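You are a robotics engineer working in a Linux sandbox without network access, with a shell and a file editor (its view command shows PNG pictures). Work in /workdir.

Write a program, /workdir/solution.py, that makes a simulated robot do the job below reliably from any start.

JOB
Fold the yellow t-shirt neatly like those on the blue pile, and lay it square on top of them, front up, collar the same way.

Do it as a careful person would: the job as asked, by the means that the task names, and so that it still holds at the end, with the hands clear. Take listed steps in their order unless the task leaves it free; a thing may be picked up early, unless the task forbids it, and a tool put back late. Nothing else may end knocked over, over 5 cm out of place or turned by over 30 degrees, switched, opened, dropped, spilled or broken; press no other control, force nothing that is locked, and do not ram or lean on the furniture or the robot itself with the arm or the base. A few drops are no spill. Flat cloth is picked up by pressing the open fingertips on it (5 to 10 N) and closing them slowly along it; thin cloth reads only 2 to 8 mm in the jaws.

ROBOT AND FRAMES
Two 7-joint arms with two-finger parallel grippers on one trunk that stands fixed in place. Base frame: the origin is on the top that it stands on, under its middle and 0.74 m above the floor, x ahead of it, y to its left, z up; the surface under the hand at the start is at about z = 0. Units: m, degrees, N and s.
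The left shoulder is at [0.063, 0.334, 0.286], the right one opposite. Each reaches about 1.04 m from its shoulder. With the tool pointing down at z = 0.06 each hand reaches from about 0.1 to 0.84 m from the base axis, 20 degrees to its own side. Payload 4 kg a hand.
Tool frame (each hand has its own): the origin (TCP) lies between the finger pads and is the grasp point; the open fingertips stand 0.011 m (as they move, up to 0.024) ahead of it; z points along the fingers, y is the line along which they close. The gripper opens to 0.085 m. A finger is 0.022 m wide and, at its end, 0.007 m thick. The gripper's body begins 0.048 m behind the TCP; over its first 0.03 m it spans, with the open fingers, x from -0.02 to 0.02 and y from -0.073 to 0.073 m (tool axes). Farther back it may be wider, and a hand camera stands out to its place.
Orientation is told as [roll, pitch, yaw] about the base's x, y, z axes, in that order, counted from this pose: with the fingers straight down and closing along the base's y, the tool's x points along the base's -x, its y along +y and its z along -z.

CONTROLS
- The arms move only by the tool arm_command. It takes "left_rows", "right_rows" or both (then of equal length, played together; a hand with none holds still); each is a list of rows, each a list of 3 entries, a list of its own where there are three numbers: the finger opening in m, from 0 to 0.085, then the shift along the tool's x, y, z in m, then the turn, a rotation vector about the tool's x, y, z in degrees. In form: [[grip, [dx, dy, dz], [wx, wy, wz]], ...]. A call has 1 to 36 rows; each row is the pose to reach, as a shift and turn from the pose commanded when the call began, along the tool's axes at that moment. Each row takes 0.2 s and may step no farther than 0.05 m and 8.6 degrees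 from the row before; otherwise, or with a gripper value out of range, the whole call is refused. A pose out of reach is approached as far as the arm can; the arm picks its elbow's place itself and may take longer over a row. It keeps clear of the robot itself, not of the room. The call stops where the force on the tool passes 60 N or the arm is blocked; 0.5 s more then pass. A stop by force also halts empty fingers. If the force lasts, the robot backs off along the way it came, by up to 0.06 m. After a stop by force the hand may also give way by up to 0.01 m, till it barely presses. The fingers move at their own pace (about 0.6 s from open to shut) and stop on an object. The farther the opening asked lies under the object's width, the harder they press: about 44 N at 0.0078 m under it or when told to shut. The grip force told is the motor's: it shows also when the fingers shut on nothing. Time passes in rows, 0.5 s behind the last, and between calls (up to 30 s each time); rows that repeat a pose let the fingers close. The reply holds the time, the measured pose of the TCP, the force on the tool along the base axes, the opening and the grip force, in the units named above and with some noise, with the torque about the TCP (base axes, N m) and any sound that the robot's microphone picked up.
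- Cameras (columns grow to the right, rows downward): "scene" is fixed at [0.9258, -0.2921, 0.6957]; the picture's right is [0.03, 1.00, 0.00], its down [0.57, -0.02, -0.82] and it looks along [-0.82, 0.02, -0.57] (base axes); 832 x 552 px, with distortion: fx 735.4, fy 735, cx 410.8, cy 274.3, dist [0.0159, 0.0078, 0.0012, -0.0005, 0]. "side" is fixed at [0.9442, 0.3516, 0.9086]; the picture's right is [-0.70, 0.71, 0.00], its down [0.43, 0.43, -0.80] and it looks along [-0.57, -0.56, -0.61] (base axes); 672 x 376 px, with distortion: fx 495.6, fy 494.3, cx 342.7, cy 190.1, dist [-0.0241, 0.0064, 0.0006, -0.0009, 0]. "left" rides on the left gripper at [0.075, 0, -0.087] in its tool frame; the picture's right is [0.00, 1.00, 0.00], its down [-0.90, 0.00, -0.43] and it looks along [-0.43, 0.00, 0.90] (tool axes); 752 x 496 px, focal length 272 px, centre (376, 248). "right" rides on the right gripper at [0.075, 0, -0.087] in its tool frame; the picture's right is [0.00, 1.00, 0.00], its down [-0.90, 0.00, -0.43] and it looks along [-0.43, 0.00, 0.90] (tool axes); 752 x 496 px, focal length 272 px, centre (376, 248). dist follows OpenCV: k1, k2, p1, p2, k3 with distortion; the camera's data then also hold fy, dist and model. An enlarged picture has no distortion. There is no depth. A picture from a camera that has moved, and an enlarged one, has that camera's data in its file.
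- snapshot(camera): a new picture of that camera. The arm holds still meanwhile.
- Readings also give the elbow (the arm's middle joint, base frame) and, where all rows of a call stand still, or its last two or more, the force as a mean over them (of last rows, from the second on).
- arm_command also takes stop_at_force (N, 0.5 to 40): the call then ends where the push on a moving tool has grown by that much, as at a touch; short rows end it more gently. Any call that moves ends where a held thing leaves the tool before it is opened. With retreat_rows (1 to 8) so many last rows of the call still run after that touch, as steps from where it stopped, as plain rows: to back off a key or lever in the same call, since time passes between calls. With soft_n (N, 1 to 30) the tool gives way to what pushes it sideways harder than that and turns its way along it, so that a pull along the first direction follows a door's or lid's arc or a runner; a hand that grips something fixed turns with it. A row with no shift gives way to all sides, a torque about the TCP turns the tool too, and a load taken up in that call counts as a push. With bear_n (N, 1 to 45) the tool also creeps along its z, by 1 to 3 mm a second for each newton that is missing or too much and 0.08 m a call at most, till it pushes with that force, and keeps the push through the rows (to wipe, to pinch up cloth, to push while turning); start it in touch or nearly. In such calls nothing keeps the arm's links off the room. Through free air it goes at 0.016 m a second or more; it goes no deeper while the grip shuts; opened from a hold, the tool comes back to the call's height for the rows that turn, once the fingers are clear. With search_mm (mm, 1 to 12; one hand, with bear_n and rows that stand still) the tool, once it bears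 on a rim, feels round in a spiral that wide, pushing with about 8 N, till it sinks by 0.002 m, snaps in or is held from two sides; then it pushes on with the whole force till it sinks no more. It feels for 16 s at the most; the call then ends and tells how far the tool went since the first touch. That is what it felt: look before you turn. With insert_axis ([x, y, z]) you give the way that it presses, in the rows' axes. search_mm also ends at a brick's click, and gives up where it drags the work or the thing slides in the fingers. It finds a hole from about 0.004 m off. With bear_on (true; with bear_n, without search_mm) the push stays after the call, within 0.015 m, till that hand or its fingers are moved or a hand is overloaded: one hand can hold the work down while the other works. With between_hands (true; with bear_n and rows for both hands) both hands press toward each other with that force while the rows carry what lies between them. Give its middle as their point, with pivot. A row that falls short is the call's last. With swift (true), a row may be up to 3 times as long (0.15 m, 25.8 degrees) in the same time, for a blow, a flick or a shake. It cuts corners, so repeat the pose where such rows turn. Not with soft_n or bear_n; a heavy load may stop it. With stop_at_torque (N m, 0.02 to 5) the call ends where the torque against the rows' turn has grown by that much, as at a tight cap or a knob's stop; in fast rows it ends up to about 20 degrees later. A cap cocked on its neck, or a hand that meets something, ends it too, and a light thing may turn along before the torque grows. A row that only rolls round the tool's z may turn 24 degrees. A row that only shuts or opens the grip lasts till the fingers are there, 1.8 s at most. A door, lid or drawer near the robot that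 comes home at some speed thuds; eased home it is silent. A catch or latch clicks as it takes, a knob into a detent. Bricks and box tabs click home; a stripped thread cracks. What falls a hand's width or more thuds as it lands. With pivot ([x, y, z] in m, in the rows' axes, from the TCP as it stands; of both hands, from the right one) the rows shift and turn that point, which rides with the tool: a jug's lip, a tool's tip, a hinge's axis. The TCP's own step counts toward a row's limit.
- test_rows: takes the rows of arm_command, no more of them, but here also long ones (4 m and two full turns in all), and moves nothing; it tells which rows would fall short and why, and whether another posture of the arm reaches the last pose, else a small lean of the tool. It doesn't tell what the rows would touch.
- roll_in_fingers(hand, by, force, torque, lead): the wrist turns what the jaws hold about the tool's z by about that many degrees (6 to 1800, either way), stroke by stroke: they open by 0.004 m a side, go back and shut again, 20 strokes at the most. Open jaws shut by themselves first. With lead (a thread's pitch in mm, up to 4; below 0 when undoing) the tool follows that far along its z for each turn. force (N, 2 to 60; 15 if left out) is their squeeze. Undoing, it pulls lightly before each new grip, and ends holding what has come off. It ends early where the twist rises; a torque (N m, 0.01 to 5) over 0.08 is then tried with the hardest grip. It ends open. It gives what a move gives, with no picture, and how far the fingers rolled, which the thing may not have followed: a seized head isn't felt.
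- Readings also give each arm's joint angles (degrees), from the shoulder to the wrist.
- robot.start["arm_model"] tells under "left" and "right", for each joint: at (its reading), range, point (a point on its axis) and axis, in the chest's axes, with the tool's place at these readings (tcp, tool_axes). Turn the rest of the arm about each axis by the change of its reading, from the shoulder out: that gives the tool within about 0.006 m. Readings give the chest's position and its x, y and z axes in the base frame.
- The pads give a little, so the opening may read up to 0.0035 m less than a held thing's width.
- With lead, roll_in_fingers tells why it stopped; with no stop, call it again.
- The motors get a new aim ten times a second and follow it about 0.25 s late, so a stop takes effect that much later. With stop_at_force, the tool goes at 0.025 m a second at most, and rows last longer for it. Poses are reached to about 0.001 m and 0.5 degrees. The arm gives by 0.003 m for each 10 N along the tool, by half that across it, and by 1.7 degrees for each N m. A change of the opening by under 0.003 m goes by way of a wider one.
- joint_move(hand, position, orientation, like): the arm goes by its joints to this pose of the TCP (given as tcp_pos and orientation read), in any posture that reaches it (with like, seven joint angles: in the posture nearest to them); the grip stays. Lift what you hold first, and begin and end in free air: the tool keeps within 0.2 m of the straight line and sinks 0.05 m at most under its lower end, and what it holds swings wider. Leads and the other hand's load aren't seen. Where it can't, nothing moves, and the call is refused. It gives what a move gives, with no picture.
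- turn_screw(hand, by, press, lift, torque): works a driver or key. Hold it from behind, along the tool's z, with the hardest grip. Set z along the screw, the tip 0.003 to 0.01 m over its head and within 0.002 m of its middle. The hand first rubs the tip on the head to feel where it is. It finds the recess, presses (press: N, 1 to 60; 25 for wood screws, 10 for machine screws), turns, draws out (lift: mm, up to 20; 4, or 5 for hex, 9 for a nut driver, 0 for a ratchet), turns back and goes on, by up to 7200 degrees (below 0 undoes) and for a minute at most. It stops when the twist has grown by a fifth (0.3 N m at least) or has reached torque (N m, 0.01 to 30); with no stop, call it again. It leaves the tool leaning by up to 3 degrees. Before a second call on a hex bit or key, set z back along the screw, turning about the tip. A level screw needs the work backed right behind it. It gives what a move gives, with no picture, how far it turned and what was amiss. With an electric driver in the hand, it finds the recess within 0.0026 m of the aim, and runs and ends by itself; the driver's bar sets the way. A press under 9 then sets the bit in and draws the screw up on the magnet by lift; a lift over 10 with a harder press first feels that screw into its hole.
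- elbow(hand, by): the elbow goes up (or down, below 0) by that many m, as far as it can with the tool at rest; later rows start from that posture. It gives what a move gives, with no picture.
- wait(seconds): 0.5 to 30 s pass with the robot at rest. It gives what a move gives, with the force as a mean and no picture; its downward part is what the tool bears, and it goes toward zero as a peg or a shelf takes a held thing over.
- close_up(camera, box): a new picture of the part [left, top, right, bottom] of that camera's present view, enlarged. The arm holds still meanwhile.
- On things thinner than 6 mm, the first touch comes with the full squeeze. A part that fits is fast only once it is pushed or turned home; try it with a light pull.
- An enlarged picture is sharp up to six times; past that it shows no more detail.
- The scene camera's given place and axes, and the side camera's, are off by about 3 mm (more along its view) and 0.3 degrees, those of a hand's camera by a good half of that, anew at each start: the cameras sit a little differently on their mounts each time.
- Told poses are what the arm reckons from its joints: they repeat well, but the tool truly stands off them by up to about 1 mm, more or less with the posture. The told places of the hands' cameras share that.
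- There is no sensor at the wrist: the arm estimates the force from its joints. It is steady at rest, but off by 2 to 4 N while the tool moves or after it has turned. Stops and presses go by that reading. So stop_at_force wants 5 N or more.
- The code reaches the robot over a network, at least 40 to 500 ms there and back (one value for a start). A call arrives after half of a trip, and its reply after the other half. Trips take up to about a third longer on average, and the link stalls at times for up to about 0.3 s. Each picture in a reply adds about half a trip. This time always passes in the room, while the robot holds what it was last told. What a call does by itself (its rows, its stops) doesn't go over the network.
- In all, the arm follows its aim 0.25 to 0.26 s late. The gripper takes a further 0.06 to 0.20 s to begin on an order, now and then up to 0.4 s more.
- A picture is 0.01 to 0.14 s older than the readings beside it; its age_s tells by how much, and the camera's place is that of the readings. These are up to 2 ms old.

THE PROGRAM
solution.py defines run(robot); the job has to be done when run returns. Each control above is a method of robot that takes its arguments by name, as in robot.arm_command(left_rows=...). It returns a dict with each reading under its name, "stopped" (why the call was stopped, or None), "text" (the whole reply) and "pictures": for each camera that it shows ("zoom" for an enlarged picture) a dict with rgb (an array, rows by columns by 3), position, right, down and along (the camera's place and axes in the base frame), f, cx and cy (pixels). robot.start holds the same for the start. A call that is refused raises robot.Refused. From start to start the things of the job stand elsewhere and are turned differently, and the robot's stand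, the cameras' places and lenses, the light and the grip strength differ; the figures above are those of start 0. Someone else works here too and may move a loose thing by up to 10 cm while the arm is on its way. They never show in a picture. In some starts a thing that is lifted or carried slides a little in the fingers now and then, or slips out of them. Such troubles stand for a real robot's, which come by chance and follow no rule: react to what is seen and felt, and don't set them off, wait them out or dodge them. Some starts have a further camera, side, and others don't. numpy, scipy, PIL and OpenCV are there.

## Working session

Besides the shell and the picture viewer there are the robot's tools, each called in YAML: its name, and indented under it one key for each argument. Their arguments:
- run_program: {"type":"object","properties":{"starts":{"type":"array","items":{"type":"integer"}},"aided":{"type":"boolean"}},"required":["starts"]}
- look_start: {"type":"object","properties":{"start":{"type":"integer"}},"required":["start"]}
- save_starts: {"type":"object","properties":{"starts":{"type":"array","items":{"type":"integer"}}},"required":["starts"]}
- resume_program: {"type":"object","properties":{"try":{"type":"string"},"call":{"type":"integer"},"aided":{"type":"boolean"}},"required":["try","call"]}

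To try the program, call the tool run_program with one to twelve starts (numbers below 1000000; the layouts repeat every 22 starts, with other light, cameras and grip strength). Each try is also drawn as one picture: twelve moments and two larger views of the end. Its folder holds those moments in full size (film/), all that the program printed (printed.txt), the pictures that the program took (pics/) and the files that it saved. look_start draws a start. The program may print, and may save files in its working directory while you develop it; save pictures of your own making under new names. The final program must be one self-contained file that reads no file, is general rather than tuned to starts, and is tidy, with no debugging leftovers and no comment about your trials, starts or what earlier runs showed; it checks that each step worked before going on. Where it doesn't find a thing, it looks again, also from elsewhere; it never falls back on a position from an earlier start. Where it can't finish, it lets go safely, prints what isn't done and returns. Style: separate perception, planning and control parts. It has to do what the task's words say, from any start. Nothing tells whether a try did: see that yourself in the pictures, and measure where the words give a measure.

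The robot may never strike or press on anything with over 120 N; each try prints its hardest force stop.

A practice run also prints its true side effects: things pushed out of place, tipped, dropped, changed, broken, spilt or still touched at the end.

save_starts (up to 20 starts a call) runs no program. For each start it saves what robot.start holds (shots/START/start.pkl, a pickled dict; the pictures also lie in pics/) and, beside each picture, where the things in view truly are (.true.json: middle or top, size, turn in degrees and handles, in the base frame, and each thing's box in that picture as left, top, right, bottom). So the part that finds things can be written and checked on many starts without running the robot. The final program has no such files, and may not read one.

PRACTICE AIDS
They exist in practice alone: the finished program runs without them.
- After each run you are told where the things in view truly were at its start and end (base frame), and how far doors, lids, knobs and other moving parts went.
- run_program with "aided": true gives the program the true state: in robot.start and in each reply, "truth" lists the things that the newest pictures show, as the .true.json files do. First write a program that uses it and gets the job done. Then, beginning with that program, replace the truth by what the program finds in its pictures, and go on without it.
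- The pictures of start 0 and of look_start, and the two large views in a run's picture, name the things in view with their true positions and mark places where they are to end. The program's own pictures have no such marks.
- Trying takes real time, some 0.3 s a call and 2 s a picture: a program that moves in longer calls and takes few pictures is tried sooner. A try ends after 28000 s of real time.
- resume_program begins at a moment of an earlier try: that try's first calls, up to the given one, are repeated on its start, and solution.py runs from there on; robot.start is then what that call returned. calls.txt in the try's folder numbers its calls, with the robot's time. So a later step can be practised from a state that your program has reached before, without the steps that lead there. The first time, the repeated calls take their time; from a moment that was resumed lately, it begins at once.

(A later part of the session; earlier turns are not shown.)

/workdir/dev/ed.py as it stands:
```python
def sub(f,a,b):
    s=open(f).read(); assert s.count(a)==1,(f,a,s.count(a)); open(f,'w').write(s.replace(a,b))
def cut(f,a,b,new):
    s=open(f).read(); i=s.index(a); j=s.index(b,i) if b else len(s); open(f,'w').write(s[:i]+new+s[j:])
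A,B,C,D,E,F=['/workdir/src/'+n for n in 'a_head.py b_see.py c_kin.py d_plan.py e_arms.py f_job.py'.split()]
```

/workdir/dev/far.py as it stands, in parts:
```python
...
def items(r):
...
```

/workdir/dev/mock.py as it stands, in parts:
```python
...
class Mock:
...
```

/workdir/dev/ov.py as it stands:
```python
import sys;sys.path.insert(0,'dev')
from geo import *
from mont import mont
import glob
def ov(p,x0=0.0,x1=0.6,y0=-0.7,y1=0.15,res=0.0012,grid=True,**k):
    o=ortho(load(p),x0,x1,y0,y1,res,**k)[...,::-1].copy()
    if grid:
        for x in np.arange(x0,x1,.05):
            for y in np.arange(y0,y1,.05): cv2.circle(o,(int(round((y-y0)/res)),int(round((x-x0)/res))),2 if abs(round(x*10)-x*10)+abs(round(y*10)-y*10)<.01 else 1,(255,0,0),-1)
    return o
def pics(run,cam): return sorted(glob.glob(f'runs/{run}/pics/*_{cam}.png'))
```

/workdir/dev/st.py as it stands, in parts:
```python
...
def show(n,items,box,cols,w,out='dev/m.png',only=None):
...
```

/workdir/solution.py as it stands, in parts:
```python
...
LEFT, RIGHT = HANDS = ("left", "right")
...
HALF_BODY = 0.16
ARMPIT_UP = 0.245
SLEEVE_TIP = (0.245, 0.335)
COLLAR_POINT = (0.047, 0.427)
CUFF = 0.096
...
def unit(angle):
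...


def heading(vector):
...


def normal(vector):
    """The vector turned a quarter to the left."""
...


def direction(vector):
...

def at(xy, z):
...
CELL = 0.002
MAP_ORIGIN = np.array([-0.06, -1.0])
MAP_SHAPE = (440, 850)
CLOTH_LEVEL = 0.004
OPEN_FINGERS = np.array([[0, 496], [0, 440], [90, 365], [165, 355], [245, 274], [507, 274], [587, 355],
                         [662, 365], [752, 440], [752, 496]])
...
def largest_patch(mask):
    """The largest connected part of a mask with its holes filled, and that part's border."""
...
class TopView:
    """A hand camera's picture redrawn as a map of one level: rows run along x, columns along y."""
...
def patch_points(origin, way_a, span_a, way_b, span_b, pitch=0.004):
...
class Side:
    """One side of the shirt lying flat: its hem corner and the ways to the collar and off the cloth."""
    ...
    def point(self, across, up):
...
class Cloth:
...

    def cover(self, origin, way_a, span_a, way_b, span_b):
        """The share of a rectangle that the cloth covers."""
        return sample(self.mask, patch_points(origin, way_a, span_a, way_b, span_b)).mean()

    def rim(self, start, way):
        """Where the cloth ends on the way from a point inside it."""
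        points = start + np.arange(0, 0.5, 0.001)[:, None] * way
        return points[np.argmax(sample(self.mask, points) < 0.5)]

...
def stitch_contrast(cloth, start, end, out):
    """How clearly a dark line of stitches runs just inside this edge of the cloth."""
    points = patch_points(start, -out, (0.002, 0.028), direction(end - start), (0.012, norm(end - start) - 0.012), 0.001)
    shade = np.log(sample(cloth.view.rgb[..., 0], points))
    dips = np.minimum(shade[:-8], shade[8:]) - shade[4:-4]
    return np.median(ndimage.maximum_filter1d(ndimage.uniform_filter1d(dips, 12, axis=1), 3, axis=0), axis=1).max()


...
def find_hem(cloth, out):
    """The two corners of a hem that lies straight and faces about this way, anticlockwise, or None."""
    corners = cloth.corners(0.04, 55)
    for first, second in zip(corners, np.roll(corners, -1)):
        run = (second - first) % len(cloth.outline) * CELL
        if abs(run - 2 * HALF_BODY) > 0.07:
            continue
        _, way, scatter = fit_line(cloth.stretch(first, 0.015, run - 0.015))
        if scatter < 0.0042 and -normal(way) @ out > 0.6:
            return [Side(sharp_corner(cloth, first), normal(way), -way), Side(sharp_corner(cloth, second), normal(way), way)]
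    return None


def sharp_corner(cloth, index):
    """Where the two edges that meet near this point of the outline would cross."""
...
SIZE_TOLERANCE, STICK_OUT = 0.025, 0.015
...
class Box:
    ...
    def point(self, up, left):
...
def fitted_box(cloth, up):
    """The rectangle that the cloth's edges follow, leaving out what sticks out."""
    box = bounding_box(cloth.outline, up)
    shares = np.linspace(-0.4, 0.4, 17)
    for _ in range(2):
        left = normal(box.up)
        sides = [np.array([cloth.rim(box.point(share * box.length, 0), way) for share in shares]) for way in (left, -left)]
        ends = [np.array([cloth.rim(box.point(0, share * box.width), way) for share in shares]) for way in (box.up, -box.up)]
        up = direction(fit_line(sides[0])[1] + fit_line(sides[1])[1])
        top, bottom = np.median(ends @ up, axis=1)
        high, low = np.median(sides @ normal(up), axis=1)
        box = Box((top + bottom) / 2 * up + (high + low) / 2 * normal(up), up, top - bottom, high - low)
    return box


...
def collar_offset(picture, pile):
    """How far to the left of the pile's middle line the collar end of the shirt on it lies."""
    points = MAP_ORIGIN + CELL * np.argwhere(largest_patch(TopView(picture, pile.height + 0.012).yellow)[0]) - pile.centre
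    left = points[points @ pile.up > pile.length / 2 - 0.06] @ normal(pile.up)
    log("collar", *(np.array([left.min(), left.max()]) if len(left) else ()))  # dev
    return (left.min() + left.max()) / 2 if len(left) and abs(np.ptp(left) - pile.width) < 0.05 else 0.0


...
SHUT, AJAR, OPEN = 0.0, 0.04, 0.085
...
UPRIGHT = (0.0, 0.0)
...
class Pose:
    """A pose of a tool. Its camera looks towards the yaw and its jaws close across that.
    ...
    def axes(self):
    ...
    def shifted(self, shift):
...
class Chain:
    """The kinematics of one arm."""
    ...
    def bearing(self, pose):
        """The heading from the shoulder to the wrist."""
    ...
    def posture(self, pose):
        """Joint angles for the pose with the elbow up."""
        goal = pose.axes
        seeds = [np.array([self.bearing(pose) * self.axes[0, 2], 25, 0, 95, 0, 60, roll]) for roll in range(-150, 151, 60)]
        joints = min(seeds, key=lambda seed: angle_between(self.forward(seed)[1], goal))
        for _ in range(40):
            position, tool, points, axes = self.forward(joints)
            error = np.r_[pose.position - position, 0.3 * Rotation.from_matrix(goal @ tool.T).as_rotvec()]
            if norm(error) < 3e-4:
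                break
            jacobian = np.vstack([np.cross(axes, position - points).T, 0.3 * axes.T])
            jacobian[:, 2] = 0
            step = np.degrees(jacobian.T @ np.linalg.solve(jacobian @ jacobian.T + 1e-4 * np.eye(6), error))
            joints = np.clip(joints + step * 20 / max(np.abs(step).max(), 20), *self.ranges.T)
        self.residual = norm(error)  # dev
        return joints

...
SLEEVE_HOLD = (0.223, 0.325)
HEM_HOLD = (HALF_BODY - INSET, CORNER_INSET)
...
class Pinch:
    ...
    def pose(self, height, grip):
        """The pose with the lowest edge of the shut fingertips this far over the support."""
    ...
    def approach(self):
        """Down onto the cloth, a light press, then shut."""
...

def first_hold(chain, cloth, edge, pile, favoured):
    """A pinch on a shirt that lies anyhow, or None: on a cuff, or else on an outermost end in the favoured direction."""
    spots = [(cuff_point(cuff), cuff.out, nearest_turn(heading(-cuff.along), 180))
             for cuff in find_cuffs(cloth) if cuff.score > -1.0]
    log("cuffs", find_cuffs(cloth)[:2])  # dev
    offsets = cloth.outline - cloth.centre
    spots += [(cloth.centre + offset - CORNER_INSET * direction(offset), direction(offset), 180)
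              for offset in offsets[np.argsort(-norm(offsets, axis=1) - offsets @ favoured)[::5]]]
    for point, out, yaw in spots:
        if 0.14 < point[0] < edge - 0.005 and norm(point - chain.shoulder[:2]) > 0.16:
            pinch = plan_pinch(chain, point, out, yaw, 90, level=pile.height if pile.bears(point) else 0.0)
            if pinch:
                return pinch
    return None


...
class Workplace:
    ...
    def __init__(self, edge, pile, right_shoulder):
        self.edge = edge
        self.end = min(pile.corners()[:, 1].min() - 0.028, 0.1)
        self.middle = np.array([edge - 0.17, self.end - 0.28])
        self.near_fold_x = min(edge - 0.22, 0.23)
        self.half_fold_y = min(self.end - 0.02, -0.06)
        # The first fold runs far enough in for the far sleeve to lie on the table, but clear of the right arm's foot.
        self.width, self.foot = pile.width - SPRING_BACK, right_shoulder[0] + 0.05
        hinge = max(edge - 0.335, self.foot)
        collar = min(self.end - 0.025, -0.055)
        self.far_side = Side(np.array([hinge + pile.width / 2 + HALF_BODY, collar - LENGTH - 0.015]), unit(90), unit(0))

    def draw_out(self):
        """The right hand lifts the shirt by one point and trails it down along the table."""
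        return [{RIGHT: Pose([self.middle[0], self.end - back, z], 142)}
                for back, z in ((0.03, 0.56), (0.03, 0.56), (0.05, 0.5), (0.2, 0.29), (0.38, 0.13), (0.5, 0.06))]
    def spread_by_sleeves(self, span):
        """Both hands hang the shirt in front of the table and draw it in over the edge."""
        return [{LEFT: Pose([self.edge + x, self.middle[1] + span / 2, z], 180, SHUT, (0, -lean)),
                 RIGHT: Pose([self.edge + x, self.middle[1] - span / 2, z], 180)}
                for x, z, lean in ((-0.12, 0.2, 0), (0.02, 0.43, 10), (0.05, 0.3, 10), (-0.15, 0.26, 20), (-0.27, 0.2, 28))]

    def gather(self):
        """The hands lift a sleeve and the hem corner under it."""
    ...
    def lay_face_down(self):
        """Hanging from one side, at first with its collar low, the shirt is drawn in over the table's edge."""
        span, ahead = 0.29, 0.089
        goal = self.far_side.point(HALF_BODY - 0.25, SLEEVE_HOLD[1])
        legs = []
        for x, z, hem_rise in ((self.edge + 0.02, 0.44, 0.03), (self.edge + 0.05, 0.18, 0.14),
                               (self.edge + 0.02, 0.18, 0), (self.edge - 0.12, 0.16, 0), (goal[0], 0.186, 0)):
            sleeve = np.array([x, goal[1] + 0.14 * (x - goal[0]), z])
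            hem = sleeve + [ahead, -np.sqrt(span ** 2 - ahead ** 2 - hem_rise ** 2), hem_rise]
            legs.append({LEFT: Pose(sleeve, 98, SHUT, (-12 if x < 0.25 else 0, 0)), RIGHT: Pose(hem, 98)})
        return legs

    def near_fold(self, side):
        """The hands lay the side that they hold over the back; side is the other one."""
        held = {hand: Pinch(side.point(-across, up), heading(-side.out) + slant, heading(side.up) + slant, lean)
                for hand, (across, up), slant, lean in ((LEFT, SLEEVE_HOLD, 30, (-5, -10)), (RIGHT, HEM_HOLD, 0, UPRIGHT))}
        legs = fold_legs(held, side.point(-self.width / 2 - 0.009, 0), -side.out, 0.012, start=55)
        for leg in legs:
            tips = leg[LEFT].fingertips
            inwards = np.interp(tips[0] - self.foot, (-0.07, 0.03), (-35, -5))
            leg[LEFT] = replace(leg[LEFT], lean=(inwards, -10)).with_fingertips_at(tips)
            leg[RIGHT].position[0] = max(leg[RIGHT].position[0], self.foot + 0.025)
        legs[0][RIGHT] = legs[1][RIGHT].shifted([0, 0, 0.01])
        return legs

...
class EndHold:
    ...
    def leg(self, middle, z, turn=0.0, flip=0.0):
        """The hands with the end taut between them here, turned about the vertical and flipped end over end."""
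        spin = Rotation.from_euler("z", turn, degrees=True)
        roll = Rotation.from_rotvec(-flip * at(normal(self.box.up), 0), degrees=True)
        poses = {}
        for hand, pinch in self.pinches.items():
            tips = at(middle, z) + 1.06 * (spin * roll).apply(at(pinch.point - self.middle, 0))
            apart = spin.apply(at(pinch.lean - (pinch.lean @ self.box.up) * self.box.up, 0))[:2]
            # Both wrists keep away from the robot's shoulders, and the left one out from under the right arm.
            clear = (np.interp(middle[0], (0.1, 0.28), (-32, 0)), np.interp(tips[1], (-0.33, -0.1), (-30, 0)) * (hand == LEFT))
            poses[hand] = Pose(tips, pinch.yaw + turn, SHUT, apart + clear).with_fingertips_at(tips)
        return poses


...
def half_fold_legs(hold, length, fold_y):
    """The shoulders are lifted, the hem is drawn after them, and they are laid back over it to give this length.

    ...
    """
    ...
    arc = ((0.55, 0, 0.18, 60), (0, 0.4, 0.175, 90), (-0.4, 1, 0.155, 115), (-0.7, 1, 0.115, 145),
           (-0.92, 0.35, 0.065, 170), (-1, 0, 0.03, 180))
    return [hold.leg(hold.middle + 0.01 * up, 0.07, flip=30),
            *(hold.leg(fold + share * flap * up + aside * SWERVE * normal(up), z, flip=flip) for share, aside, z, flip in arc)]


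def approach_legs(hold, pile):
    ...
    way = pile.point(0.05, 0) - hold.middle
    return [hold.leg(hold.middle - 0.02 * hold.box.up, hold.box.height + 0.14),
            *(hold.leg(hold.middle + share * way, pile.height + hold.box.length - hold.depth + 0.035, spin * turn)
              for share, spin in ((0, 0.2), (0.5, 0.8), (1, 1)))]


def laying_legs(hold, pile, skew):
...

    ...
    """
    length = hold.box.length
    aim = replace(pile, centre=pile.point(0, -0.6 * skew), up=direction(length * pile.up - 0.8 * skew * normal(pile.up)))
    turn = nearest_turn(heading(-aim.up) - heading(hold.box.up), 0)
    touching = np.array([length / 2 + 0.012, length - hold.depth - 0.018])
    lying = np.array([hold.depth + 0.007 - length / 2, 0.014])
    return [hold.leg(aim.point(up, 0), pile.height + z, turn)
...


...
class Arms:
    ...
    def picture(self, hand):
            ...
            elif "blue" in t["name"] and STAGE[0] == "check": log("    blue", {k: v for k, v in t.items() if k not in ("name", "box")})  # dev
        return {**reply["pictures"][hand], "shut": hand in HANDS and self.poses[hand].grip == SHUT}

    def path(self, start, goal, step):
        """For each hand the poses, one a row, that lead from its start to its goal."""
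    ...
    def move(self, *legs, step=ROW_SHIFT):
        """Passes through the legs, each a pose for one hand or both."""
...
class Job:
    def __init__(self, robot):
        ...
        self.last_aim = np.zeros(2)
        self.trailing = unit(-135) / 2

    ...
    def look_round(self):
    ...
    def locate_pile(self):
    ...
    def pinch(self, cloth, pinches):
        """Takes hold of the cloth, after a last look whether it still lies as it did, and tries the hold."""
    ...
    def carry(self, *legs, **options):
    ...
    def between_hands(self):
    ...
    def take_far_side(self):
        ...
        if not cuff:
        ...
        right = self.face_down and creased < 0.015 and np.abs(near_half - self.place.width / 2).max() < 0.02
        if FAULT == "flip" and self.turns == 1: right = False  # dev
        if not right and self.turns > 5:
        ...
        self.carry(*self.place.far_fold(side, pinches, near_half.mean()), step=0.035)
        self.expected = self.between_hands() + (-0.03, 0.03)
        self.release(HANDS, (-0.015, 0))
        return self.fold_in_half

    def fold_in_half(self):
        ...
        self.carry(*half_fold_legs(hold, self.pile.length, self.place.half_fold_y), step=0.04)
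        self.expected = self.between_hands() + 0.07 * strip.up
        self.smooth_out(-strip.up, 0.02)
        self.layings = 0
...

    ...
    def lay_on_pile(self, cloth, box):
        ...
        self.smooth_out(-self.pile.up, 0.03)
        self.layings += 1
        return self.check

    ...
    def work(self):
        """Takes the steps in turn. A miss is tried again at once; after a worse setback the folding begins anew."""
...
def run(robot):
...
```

View /workdir/dev/m.png

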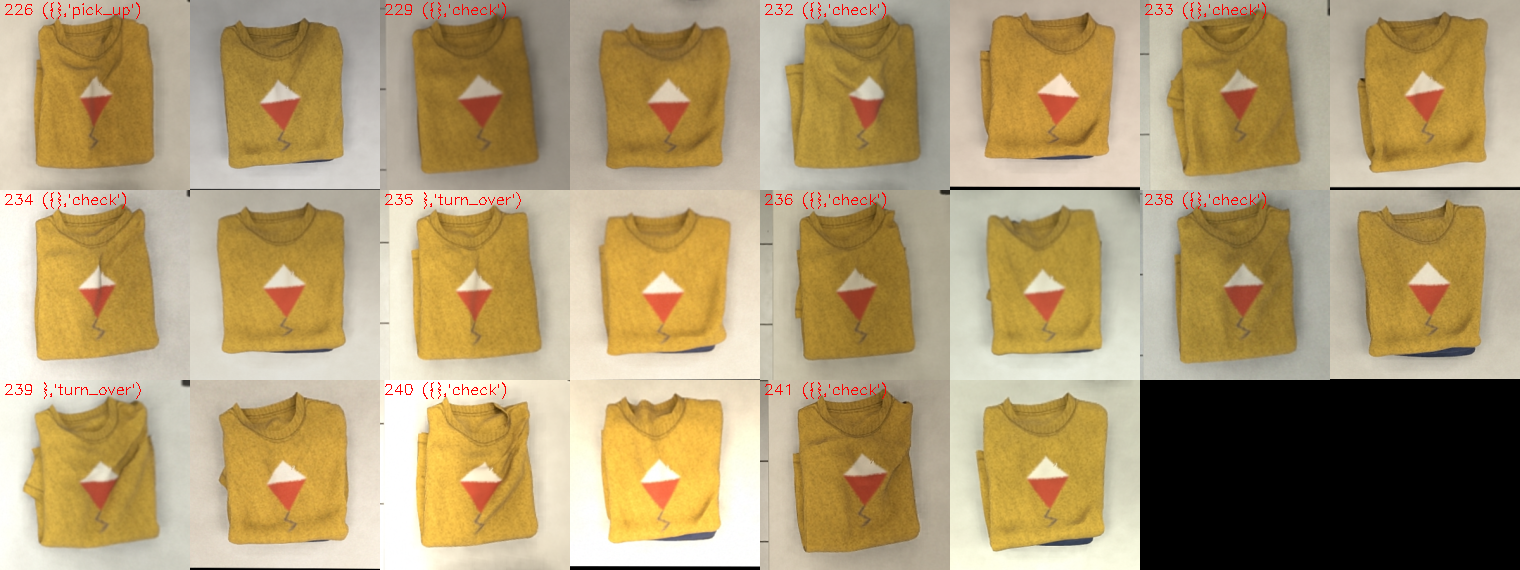

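```bash
cd /workdir && cat > /tmp/e4.py <<'EOF'
import sys; sys.path.insert(0,'/workdir/dev')
from ed import *
s=open(F).read().replace('self.trailing','self.sleeve_hint'); open(F,'w').write(s)
sub(F,'        self.sleeve_hint = unit(-135) / 2\n','        self.sleeve_hint = np.zeros(2)  # The way to a sleeve, should the folding begin anew; the longer the surer.\n')
sub(F,'''        self.expected = self.between_hands() + (-0.03, 0.03)
''','''        self.expected, self.sleeve_hint = self.between_hands() + (-0.03, 0.03), side.up
''')
sub(F,'''        self.expected = self.between_hands() + 0.07 * strip.up
''','''        self.expected, self.sleeve_hint = self.between_hands() + 0.07 * strip.up, -strip.up / 2
''')
sub(F,'''        self.layings += 1
''','''        self.layings, self.sleeve_hint = self.layings + 1, self.pile.up / 2
''')
sub(D,'''def first_hold(chain, cloth, edge, pile, favoured):
    """A pinch on a shirt that lies anyhow, or None: on a cuff, or else on an outermost end in the favoured direction."""
''','''def first_hold(chain, cloth, edge, pile, hint):
    """A pinch on a shirt that lies anyhow, or None: on a cuff, or else on an outermost end in the hinted direction.

    Without a hint, a doubtful cuff will do.
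    """
''')
sub(D,'if cuff.score > -1.0]','if cuff.score > (-0.5 if hint.any() else -1.0)]')
sub(D,'offsets @ favoured','offsets @ hint')
sub(D,'(-0.92, 0.35, 0.065, 170), (-1, 0, 0.03, 180))','(-0.92, 0.3, 0.065, 170), (-1, -0.2, 0.03, 180))')
sub(D,'hold.depth + 0.007 - length / 2','hold.depth + 0.004 - length / 2')
sub(D,'''unit(90), unit(0))

    def draw_out''','''unit(90), unit(0))
        # The nearer the collar lies to the right arm, the more the left hand leans away from that arm.
        self.dodge = np.interp(collar - right_shoulder[1], (0.21, 0.27), (-9, 0))

    def draw_out''')
s=open(D).read().replace('self.dodge','self.left_lean'); open(D,'w').write(s)
sub(D,'(-12 if x < 0.25 else 0, 0)), RIGHT','(-12, self.left_lean) if x < 0.25 else UPRIGHT), RIGHT')
sub(D,'lean=(inwards, -10))','lean=(inwards, self.left_lean - 10))')
EOF
python3 /tmp/e4.py; python3 build.py; timeout 500 python3 dev/mock.py 6 20 4 2>&1 | tail; python3 build.py final; python3 - <<'EOF'
import ast,re,collections
s=open('/workdir/solution.py').read(); t=ast.parse(s)
cnt=collections.Counter(re.findall(r'[A-Za-z_]\w*',s))
names=set()
for n in ast.walk(t):
    if isinstance(n,(ast.FunctionDef,ast.ClassDef)): names.add(n.name)
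    if isinstance(n,ast.Name) and isinstance(n.ctx,ast.Store): names.add(n.id)
    if isinstance(n,ast.Attribute) and isinstance(n.ctx,ast.Store): names.add(n.attr)
    if isinstance(n,ast.alias): names.add(n.asname or n.name)
print('once',[n for n in names if cnt[n]<2])
for f in ast.walk(t):
    if isinstance(f,ast.FunctionDef):
        loads={n.id for n in ast.walk(f) if isinstance(n,ast.Name) and isinstance(n.ctx,ast.Load)}
        st={n.id for n in ast.walk(f) if isinstance(n,ast.Name) and isinstance(n.ctx,ast.Store)}|{a.arg for a in f.args.args}
        u=st-loads-{'_','self'}
        if u: print(f.name,u)
print([(i+1,len(l)) for i,l in enumerate(s.splitlines()) if len(l)>120])
EOF
sed -n '/^# Control: the job/,$p' solution.py
```

```text
1385 lines
Done: the shirt lies folded on the pile.
6 t=137 {('pick_up', 'arms'): 0.023}
Done: the shirt lies folded on the pile.
20 t=138 {('pick_up', 'arms'): 0.023}
Done: the shirt lies folded on the pile.
4 t=138 {('pick_up', 'arms'): 0.017}
1318 lines
once ['cover', 'ARMPIT_UP', 'SLEEVE_TIP', '__post_init__']
[(259, 121), (311, 125), (418, 123), (419, 125), (478, 122), (583, 123), (754, 124), (770, 125), (776, 123), (828, 127), (854, 127), (872, 121), (1099, 124), (1112, 123), (1191, 121)]
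# Control: the job
# ---------------------------------------------------------------------------

class Missed(Setback):
    """A step failed before it disturbed the shirt, so it can simply be tried again."""


class Job:
    def __init__(self, robot):
        self.arms = Arms(robot)
        self.chains = self.arms.chains
        self.start_pictures = [robot.start["pictures"][hand] for hand in HANDS if hand in robot.start["pictures"]]
        self.edge = self.pile = self.place = self.expected = None
        self.turns = self.layings = 0
        self.face_down = False
        self.last_aim = np.zeros(2)
        self.sleeve_hint = np.zeros(2)  # The way to a sleeve, should the folding begin anew; the longer the surer.

    # Looking

    def make_way(self, hand, target):
        """The leg that takes the other hand out of this one's way to the target; it is empty if the other holds on."""
        other = RIGHT if hand == LEFT else LEFT
        y = max(target[1] + 0.35, 0.1) if other == LEFT else min(target[1] - 0.35, -0.3)
        return {} if self.arms.poses[other].grip == SHUT else {other: Pose([0.36, y, 0.33], 180, OPEN)}

    def view(self, hand, target, height):
        """A picture of the table round the target."""
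        self.arms.move({**self.make_way(hand, target), hand: view_pose(self.chains[hand], target, height)})
        self.arms.raise_elbows()
        return self.arms.picture(hand)

    def cloth_in(self, picture, level=CLOTH_LEVEL):
        cloth = Cloth(TopView(picture, level), self.edge)
        if not cloth.found:
            raise Setback("the shirt is not where it should be")
        return cloth

    def look(self, hand, target, height, level=CLOTH_LEVEL):
        """The shirt near the target; a second look is taken if the first one does not show all of it."""
        cloth = self.cloth_in(self.view(hand, target, height), level)
        if not cloth.whole and norm(cloth.centre - target) > 0.03:
            cloth = self.cloth_in(self.view(hand, cloth.centre, max(height, 0.42)), level)
        return cloth

    def survey(self):
        """Finds the table's edge and measures the pile."""
        self.arms.swing(LEFT, Pose([0.36, 0.2, 0.38], 180, OPEN, (-5, 0)))
        self.arms.swing(RIGHT, Pose([0.36, -0.3, 0.42], 180, OPEN, (-3, 0)))
        edges, pile = [], None
        for picture in self.look_round():
            edges += filter(None, [find_table_edge(picture)])
            pile = find_pile(picture, 0.04) or pile
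            if pile and len(edges) > 2:
                break
        if not (pile and edges):
            raise Missed("the pile or the table's edge is not to be seen")
        pair = [self.view(LEFT, pile.centre + (0, y), 0.3) for y in (-0.08, 0.08)]
        pile = find_pile(pair[0], pile.height) or pile
        height = surface_level(pair, pile.centre) + FACE_DROP
        self.edge, self.pile = np.median(edges), find_pile(pair[1], height) or replace(pile, height=height)
        self.place = Workplace(self.edge, self.pile, self.chains[RIGHT].shoulder)
        return self.take_sleeve

    def look_round(self):
        yield from self.start_pictures
        yield from map(self.arms.picture, HANDS)
        for hand, target in ((LEFT, (0.3, 0.0)), (LEFT, (0.3, 0.45)), (LEFT, (0.5, 0.2)), (RIGHT, (0.4, -0.6))):
            yield self.view(hand, target, 0.42)

    def locate_pile(self):
        for shift in ((0, 0), (0, 0.12), (0.08, -0.1), (-0.08, 0)):
            pile = find_pile(self.view(LEFT, self.pile.centre + shift, 0.38), self.pile.height)
            if pile and pile.length * pile.width > 0.85 * self.pile.length * self.pile.width:
                self.pile = pile
                return True
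        return False

    def find_shirt(self):
        for hand, target in ((RIGHT, self.place.middle), (RIGHT, (0.3, -0.65)), (LEFT, self.pile.centre)):
            cloth = Cloth(TopView(self.view(hand, target, 0.42)), self.edge)
            if cloth.found:
                hand = RIGHT if cloth.centre[1] < 0.05 else LEFT
                if self.pile.bears(cloth.centre):
                    return self.look(hand, cloth.centre, 0.36, self.pile.height + 0.008)
                return self.look(hand, cloth.centre, 0.28 if cloth.area < 0.05 else 0.42)
        raise Missed("the shirt is not to be seen")

    # Gripping

    def pinch(self, cloth, pinches):
        """Takes hold of the cloth, after a last look whether it still lies as it did, and tries the hold."""
        if not all(pinches.values()):
            raise Setback("the place to grip is out of reach")
        above = {hand: pinch.pose(0.1, pinch.opening) for hand, pinch in pinches.items()}
        apart = {hand: pose.shifted([0, 0.07 if hand == LEFT else -0.07, 0.05]) for hand, pose in above.items()}
        hand, pinch = list(pinches.items())[-1]
        try:
            self.arms.move(*([apart, above] if len(pinches) == 2 else [{**self.make_way(hand, pinch.point), **above}]))
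        except Setback as setback:
            self.park(pinches)
            raise Missed(f"the way to the shirt is blocked: {setback}") from setback
        confirmed, self.last_aim = norm(pinch.point - self.last_aim) < 0.015, pinch.point
        if not (confirmed or cloth.unmoved_at(pinch.point, TopView(self.arms.picture(hand), cloth.view.level))):
            raise Missed("the shirt seems to have moved")
        try:
            self.arms.move(*(dict(zip(pinches, poses)) for poses in zip(*(pinch.approach() for pinch in pinches.values()))))
            self.carry({hand: pinch.pose(0.015, SHUT) for hand, pinch in pinches.items()})
        except Setback as setback:
            self.release(pinches)
            raise Missed(f"the pinch failed: {setback}") from setback

    def carry(self, *legs, **options):
        self.arms.move(*legs, **options)
        if any(self.arms.poses[hand].grip == SHUT and not self.arms.holds(hand) for hand in HANDS):
            raise Setback("the shirt slipped out of the fingers")

    def release(self, hands, away=(0, 0)):
        opened = {hand: replace(self.arms.poses[hand], grip=AJAR) for hand in hands}
        self.arms.move(opened, *({hand: pose.shifted(at(away, z)) for hand, pose in opened.items()} for z in (0.02, 0.11)))

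    def smooth_out(self, away, opening):
        """Both hands let go of an edge and brush the ridge that the pinch has raised flat, off the cloth."""
        opened = {hand: replace(self.arms.poses[hand], grip=opening) for hand in HANDS}
        self.arms.move(*({hand: pose.shifted(at(reach * away, z)) for hand, pose in opened.items()}
                         for reach, z in (*[(0, 0)] * 4, (0.014, 0.006), (0.023, 0.02), (0.032, 0.06))), step=0.008)
        self.arms.move(self.shifted_hands([0, 0, 0.06]))

    def shifted_hands(self, shift):
        return {hand: self.arms.poses[hand].shifted(shift) for hand in HANDS}

    def between_hands(self):
        return np.mean([self.arms.poses[hand].fingertips[:2] for hand in HANDS], axis=0)

    def draw_out(self):
        self.arms.raise_elbows()
        held = self.arms.poses[RIGHT]
        aside = Pose([0.36, max(self.place.end, held.position[1]) + 0.28, 0.33], 180, OPEN)
        self.carry({RIGHT: held.shifted([0, 0, max(0.2 - held.position[2], 0)]), LEFT: aside}, *self.place.draw_out())
        self.sleeve_hint = unit(90)

    def let_go(self):
        """Lays down whatever is held and takes both hands up and clear."""
        with suppress(Setback):
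            if self.arms.holds(RIGHT):
                self.release([LEFT])
                self.draw_out()
            elif self.arms.holds(LEFT):
                self.arms.move(*self.place.set_down(self.arms.poses[LEFT]))
        shut = [hand for hand in HANDS if self.arms.poses[hand].grip == SHUT]
        if shut:
            with suppress(Setback):
                self.release(shut)
        self.park(HANDS)

    def park(self, hands):
        for hand in hands:
            with suppress(Setback):
                self.arms.swing(hand, Pose([0.38, 0.3 if hand == LEFT else -0.3, 0.36], 180))

    # The steps; each returns the one that is to follow.

    def take_sleeve(self):
        """Draws the shirt out along the table by one sleeve."""
        cloth = self.find_shirt()
        pinch = first_hold(self.chains[RIGHT], cloth, self.edge, self.pile, self.sleeve_hint)
        self.pinch(cloth, {RIGHT: pinch})
        if pinch.point[1] < self.place.end - 0.15 and self.locate_pile():
            self.place = Workplace(self.edge, self.pile, self.chains[RIGHT].shoulder)
        self.draw_out()
        return self.spread

    def spread(self):
        """Takes the other sleeve too and lays the body out flat."""
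        cloth = self.cloth_in(self.view(LEFT, self.place.middle + (0, 0.15), 0.25))
        held = self.arms.poses[RIGHT].position[:2]
        cuff = find_far_cuff(cloth, held)
        if norm(cuff.tip - held) < 0.28:
            raise Setback("the shirt has not come apart")
        self.pinch(cloth, {LEFT: plan_pinch(self.chains[LEFT], cuff_point(cuff), cuff.out, 170)})
        span = norm(self.arms.poses[LEFT].fingertips - self.arms.poses[RIGHT].fingertips)
        self.sleeve_hint = 2 * unit(0)
        self.carry(*self.place.spread_by_sleeves(np.clip(span - 0.01, 0.2, 0.42)))
        self.release([RIGHT])
        return self.take_hem

    def take_hem(self):
        """Takes the hem corner under the held sleeve."""
        cloth = self.cloth_in(self.view(RIGHT, self.place.middle + (0.08, 0), 0.28))
        hem = find_hem(cloth, unit(0))
        if not hem or norm(hem[1].corner - self.arms.poses[LEFT].position[:2]) < 0.13:
            raise Setback("the hem does not lie straight")
        self.pinch(cloth, {RIGHT: plan_pinch(self.chains[RIGHT], hem[1].point(*HEM_HOLD), hem[1].out, 180)})
        self.carry(self.place.gather())
        self.turns = 0
        return self.turn_over

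    def turn_over(self):
        """Lays the shirt on its other face, draws it in until the far sleeve is on the table and folds the near side."""
        goal = self.place.far_side
        self.turns += 1
        self.arms.raise_elbows()
        self.carry(*self.place.lay_face_down())
        for pulls_left in (3, 2, 1, 0):
            hem_part, collar_part = (self.cloth_in(self.arms.picture(hand)) for hand in (RIGHT, LEFT))
            side = self.far_side(hem_part, collar_part)[0]
            overhang = (side.point(HALF_BODY, 0.3) - goal.corner) @ goal.out
            if overhang < 0.008 or not pulls_left:
                break
            self.carry(self.shifted_hands(min(overhang, 0.06) * np.array([-0.5, 0, 0.9])))
        self.face_down = not (hem_part.front_shows or collar_part.front_shows)
        self.carry(*self.place.near_fold(side), step=0.035)
        self.release(HANDS, 0.015 * side.out)
        return self.take_far_side

    def far_side(self, hem_part, collar_part):
        """The far side of the spread shirt, and the length that it loses in creases."""
        side = find_side(hem_part, self.place.far_side.up)
        if not side:
            raise Setback("the shirt does not lie flat")
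        return true_to_collar(collar_part, side)

    def take_far_side(self):
        """Folds the far side in if the first fold is right; if not, lifts the shirt by that side to lay it anew."""
        cloth = self.look(RIGHT, self.place.far_side.point(0.07, LENGTH / 2), 0.42)
        side, creased = self.far_side(cloth, cloth)
        cuff = find_sleeve(cloth, side)
        if not cuff:
            raise Setback("the far sleeve does not lie spread out")
        middles = [side.point(0, up) for up in np.linspace(0.04, 0.34, 7)]
        near_half = np.array([norm(cloth.rim(middle, -side.out) - middle) for middle in middles])
        right = self.face_down and creased < 0.015 and np.abs(near_half - self.place.width / 2).max() < 0.02
        if not right and self.turns > 5:
            raise Setback("the first fold does not come out straight")
        pinches = side_hold(self.chains, side, cuff, self.edge)
        self.pinch(cloth, pinches)
        if not right:
            self.carry(self.shifted_hands([0, 0, 0.25]))
            return self.turn_over
        self.carry(*self.place.far_fold(side, pinches, near_half.mean()), step=0.035)
        self.expected, self.sleeve_hint = self.between_hands() + (-0.03, 0.03), side.up
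        self.release(HANDS, (-0.015, 0))
        return self.fold_in_half

    def fold_in_half(self):
        """Lays the chest over the hem, which brings the front up."""
        cloth = self.look(RIGHT, self.expected, 0.33, 0.008)
        strip = fitted_box(cloth, unit(90))
        if (abs(strip.width - self.place.width) > 0.022 or abs(strip.length - LENGTH) > 0.025
                or strip.beyond(cloth.outline)[2:].max() > 0.02):
            raise Setback("the sides are not folded to the pile's width")
        hold = shoulder_hold(strip, cloth)
        self.pinch(cloth, hold.pinches)
        self.carry(*half_fold_legs(hold, self.pile.length, self.place.half_fold_y), step=0.04)
        self.expected, self.sleeve_hint = self.between_hands() + 0.07 * strip.up, -strip.up / 2
        self.smooth_out(-strip.up, 0.02)
        self.layings = 0
        return self.pick_up

    def pick_up(self):
        """Takes the folded shirt from the table to the pile."""
        if not self.locate_pile():
            raise Missed("the pile is not to be seen")
        cloth = self.look(RIGHT, self.expected, 0.28, 0.012)
        box = fitted_box(cloth, unit(-90))
        fault = folding_fault(cloth, box, self.pile, slack=0.025)
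        if fault:
            raise Setback(fault)
        return self.lay_on_pile(cloth, box)

    def lay_on_pile(self, cloth, box):
        hold = fold_hold(box, cloth)
        self.pinch(cloth, hold.pinches)
        self.carry(*approach_legs(hold, self.pile), step=0.04)
        self.arms.raise_elbows()
        self.pile = track_pile(self.arms.picture(RIGHT), self.pile)
        skew = -SETTLING
        for tries_left in (2, 1, 0):
            *lowering, setting_down = laying_legs(hold, self.pile, skew)
            self.carry(*lowering, step=0.03)
            offset = collar_offset(self.arms.picture(LEFT), self.pile) - SETTLING
            if abs(offset) < 0.005 or not tries_left:
                break
            self.carry(*lowering[-2::-1], step=0.03)
            skew = np.clip(skew + offset, -0.025, 0.025)
        self.carry(setting_down, step=0.03)
        self.smooth_out(-self.pile.up, 0.03)
        self.layings, self.sleeve_hint = self.layings + 1, self.pile.up / 2
        return self.check

    def check(self):
        """Measures the shirt on the pile, and lays it again if it is not square on it."""
        picture = self.view(LEFT, self.pile.centre - (0.06, 0), 0.36)
        cloth = self.cloth_in(picture, self.pile.height + 0.012)
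        self.pile = track_pile(picture, self.pile)
        box = replace(fitted_box(cloth, self.pile.up), height=self.pile.height)
        fault = folding_fault(cloth, box, self.pile)
        off = np.abs(self.pile.beyond(cloth.outline)).max()
        if not fault and off > SIZE_TOLERANCE and self.layings < 3:
            return self.lay_on_pile(cloth, box)
        if fault or off > SIZE_TOLERANCE:
            raise Setback(fault or "it does not lie square on the pile")
        return None

    def work(self):
        """Takes the steps in turn. A miss is tried again at once; after a worse setback the folding begins anew."""
        step, misses, restarts = self.survey, 0, 0
        while step:
            try:
                step, misses = step(), 0
            except Setback as setback:
                print(f"Setback in {step.__name__}: {setback}.")
                misses += 1
                if isinstance(setback, Missed) and misses < 3:
                    continue
                self.let_go()
                if not self.place or restarts == 10:
                    print(f"Not done: the shirt does not lie neatly folded on the pile; {setback}.")
                    return
                step, misses, restarts = self.take_sleeve, 0, restarts + 1
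        print("Done: the shirt lies folded on the pile.")


def run(robot):
    job = Job(robot)
    job.work()
```

```bash
cd /workdir && cat > /tmp/e5.py <<'EOF'
import sys; sys.path.insert(0,'/workdir/dev')
from ed import *
sub(A,'ARMPIT_UP = 0.245\nSLEEVE_TIP = (0.245, 0.335)\n','')
cut(B,'    def cover(self, origin','    def rim(self, start, way):','')
sub(B,'''    points = patch_points(start, -out, (0.002, 0.028), direction(end - start), (0.012, norm(end - start) - 0.012), 0.001)
''','''    edge = end - start
    points = patch_points(start, -out, (0.002, 0.028), direction(edge), (0.012, norm(edge) - 0.012), 0.001)
''')
sub(B,'''            return [Side(sharp_corner(cloth, first), normal(way), -way), Side(sharp_corner(cloth, second), normal(way), way)]
''','''            return [Side(sharp_corner(cloth, first), normal(way), -way),
                    Side(sharp_corner(cloth, second), normal(way), way)]
''')
sub(B,'''        sides = [np.array([cloth.rim(box.point(share * box.length, 0), way) for share in shares]) for way in (left, -left)]
        ends = [np.array([cloth.rim(box.point(0, share * box.width), way) for share in shares]) for way in (box.up, -box.up)]
''','''        sides = np.array([[cloth.rim(box.point(share * box.length, 0), way) for share in shares]
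                          for way in (left, -left)])
        ends = np.array([[cloth.rim(box.point(0, share * box.width), way) for share in shares]
                         for way in (box.up, -box.up)])
''')
sub(B,'''    """How far to the left of the pile's middle line the collar end of the shirt on it lies."""
    points = MAP_ORIGIN + CELL * np.argwhere(largest_patch(TopView(picture, pile.height + 0.012).yellow)[0]) - pile.centre
''','''    """How far to the left of the pile's middle line the collar end of the shirt on it lies; 0 if it does not show."""
    shirt = largest_patch(TopView(picture, pile.height + FOLDED_LEVEL).yellow)[0]
    points = MAP_ORIGIN + CELL * np.argwhere(shirt) - pile.centre
''')
sub(B,'CLOTH_LEVEL = 0.004\n','CLOTH_LEVEL, STRIP_LEVEL, FOLDED_LEVEL = 0.004, 0.008, 0.012  # The height of the outline as the shirt gets folded.\n')
sub(F,'self.pile.height + 0.008)','self.pile.height + STRIP_LEVEL)')
sub(F,'0.33, 0.008)','0.33, STRIP_LEVEL)')
sub(F,'0.28, 0.012)','0.28, FOLDED_LEVEL)')
sub(F,'self.pile.height + 0.012)','self.pile.height + FOLDED_LEVEL)')
sub(C,'''        seeds = [np.array([self.bearing(pose) * self.axes[0, 2], 25, 0, 95, 0, 60, roll]) for roll in range(-150, 151, 60)]
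''','''        base = self.bearing(pose) * self.axes[0, 2]
        seeds = [np.array([base, 25, 0, 95, 0, 60, roll]) for roll in range(-150, 151, 60)]
''')
sub(D,'''                for x, z, lean in ((-0.12, 0.2, 0), (0.02, 0.43, 10), (0.05, 0.3, 10), (-0.15, 0.26, 20), (-0.27, 0.2, 28))]
''','''                for x, z, lean in ((-0.12, 0.2, 0), (0.02, 0.43, 10), (0.05, 0.3, 10),
                                   (-0.15, 0.26, 20), (-0.27, 0.2, 28))]
''')
sub(D,'''            legs.append({LEFT: Pose(sleeve, 98, SHUT, (-12, self.left_lean) if x < 0.25 else UPRIGHT), RIGHT: Pose(hem, 98)})
''','''            lean = (-12, self.left_lean) if x < 0.25 else UPRIGHT
            legs.append({LEFT: Pose(sleeve, 98, SHUT, lean), RIGHT: Pose(hem, 98)})
''')
sub(D,'''in ((LEFT, SLEEVE_HOLD, 30, (-5, -10)), (RIGHT, HEM_HOLD, 0, UPRIGHT))}
''','''in ((LEFT, SLEEVE_HOLD, 30), (RIGHT, HEM_HOLD, 0))}
''')
sub(D,'for hand, (across, up), slant, lean in','for hand, (across, up), slant in')
sub(D,'heading(side.up) + slant, lean)','heading(side.up) + slant)')
sub(D,'''            clear = (np.interp(middle[0], (0.1, 0.28), (-32, 0)), np.interp(tips[1], (-0.33, -0.1), (-30, 0)) * (hand == LEFT))
''','''            clear = (np.interp(middle[0], (0.1, 0.28), (-32, 0)),
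                     np.interp(tips[1], (-0.33, -0.1), (-30, 0)) if hand == LEFT else 0)
''')
sub(D,'''    return [hold.leg(hold.middle - 0.02 * hold.box.up, hold.box.height + 0.14),
            *(hold.leg(hold.middle + share * way, pile.height + hold.box.length - hold.depth + 0.035, spin * turn)
              for share, spin in ((0, 0.2), (0.5, 0.8), (1, 1)))]
''','''    height = pile.height + hold.box.length - hold.depth + 0.035
    return [hold.leg(hold.middle - 0.02 * hold.box.up, hold.box.height + 0.14),
            *(hold.leg(hold.middle + share * way, height, spin * turn)
              for share, spin in ((0, 0.2), (0.5, 0.8), (1, 1)))]
''')
sub(D,'''normal(up), z, flip=flip) for share, aside, z, flip in arc)]''','''normal(up), z, flip=flip)
              for share, aside, z, flip in arc)]''')
sub(D,'''    aim = replace(pile, centre=pile.point(0, -0.6 * skew), up=direction(length * pile.up - 0.8 * skew * normal(pile.up)))
''','''    aim = replace(pile, centre=pile.point(0, -0.6 * skew),
                  up=direction(length * pile.up - 0.8 * skew * normal(pile.up)))
''')
sub(E,'"shut": hand in HANDS and self.poses[hand].grip == SHUT','"shut": self.poses[hand].grip == SHUT')
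sub(F,'''        try:
            self.arms.move(*(dict(zip(pinches, poses)) for poses in zip(*(pinch.approach() for pinch in pinches.values()))))
''','''        approaches = [pinch.approach() for pinch in pinches.values()]
        try:
            self.arms.move(*(dict(zip(pinches, poses)) for poses in zip(*approaches)))
''')
sub(F,'''        self.arms.move(opened, *({hand: pose.shifted(at(away, z)) for hand, pose in opened.items()} for z in (0.02, 0.11)))
''','''        rising = [{hand: pose.shifted(at(away, z)) for hand, pose in opened.items()} for z in (0.02, 0.11)]
        self.arms.move(opened, *rising)
''')
sub(F,'"""Lays the shirt on its other face, draws it in until the far sleeve is on the table and folds the near side."""','"""Lays the shirt on its other face, draws the far sleeve in onto the table and folds the near side."""')
sub(F,'''    def carry(self, *legs, **options):
''','''    def carry(self, *legs, **options):
        """Moves, and makes sure that the shut hands still hold the cloth."""
''')
sub(F,'''    def locate_pile(self):
''','''    def locate_pile(self):
        """Finds the pile anew, as it may have been moved, and tells whether it was seen."""
''')
sub(F,'''    def look_round(self):
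''','''    def look_round(self):
        """Pictures from ever more places, each taken only when it is asked for."""
''')
sub(F,'''class Job:
''','''class Job:
    """Spreads the shirt, folds its sides in, folds it in half and lays it on the pile."""

    MOST_MISSES, MOST_TURNS, MOST_LAYINGS, MOST_RESTARTS = 3, 6, 3, 12

''')
sub(F,'self.turns > 5','self.turns >= self.MOST_TURNS')
sub(F,'off > SIZE_TOLERANCE and self.layings < 3:','off > SIZE_TOLERANCE and self.layings < self.MOST_LAYINGS:')
sub(F,'misses < 3','misses < self.MOST_MISSES')
sub(F,'restarts == 10','restarts == self.MOST_RESTARTS')
sub(F,'    job = Job(robot)\n','    job = Job(robot)  # dev\n')
sub(F,'\n    job.work()','\n    Job(robot).work()')
s=open(F).read().replace('right = self.face_down','straight = self.face_down').replace('if not right','if not straight').replace(': right = False',': straight = False'); open(F,'w').write(s)
EOF
python3 /tmp/e5.py; python3 build.py; timeout 500 python3 dev/mock.py 20 4 9 2>&1 | tail; python3 build.py final; awk 'length>120{print FILENAME": "FNR}' solution.py; grep -n "log(\|# dev\|FAULT\|open(" solution.py; timeout 200 python3 - <<'EOF'
import sys; sys.path.insert(0,'dev')
import mock, solution as S
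S.Chain.residual=0
S.run(mock.Mock(0)) if not setattr(mock.Mock,'save',False) else 0
EOF
cp -r src dev/src_048; cp solution.py dev/final_048.py
```

```text
1400 lines
Done: the shirt lies folded on the pile.
20 t=138 {('pick_up', 'arms'): 0.023}
Done: the shirt lies folded on the pile.
4 t=138 {('pick_up', 'arms'): 0.017}
Done: the shirt lies folded on the pile.
9 t=139 {('pick_up', 'arms'): 0.018, ('pick_up', 'self'): 0.03}
1332 lines
160:    smooth = cv2.blur(np.log(view.rgb), (25, 2))
255:    shade = np.log(sample(cloth.view.rgb[..., 0], points))
449:    shades = [np.log(np.float32(picture["rgb"]).sum(2) + 10) for picture in pictures]
Done: the shirt lies folded on the pile.
```

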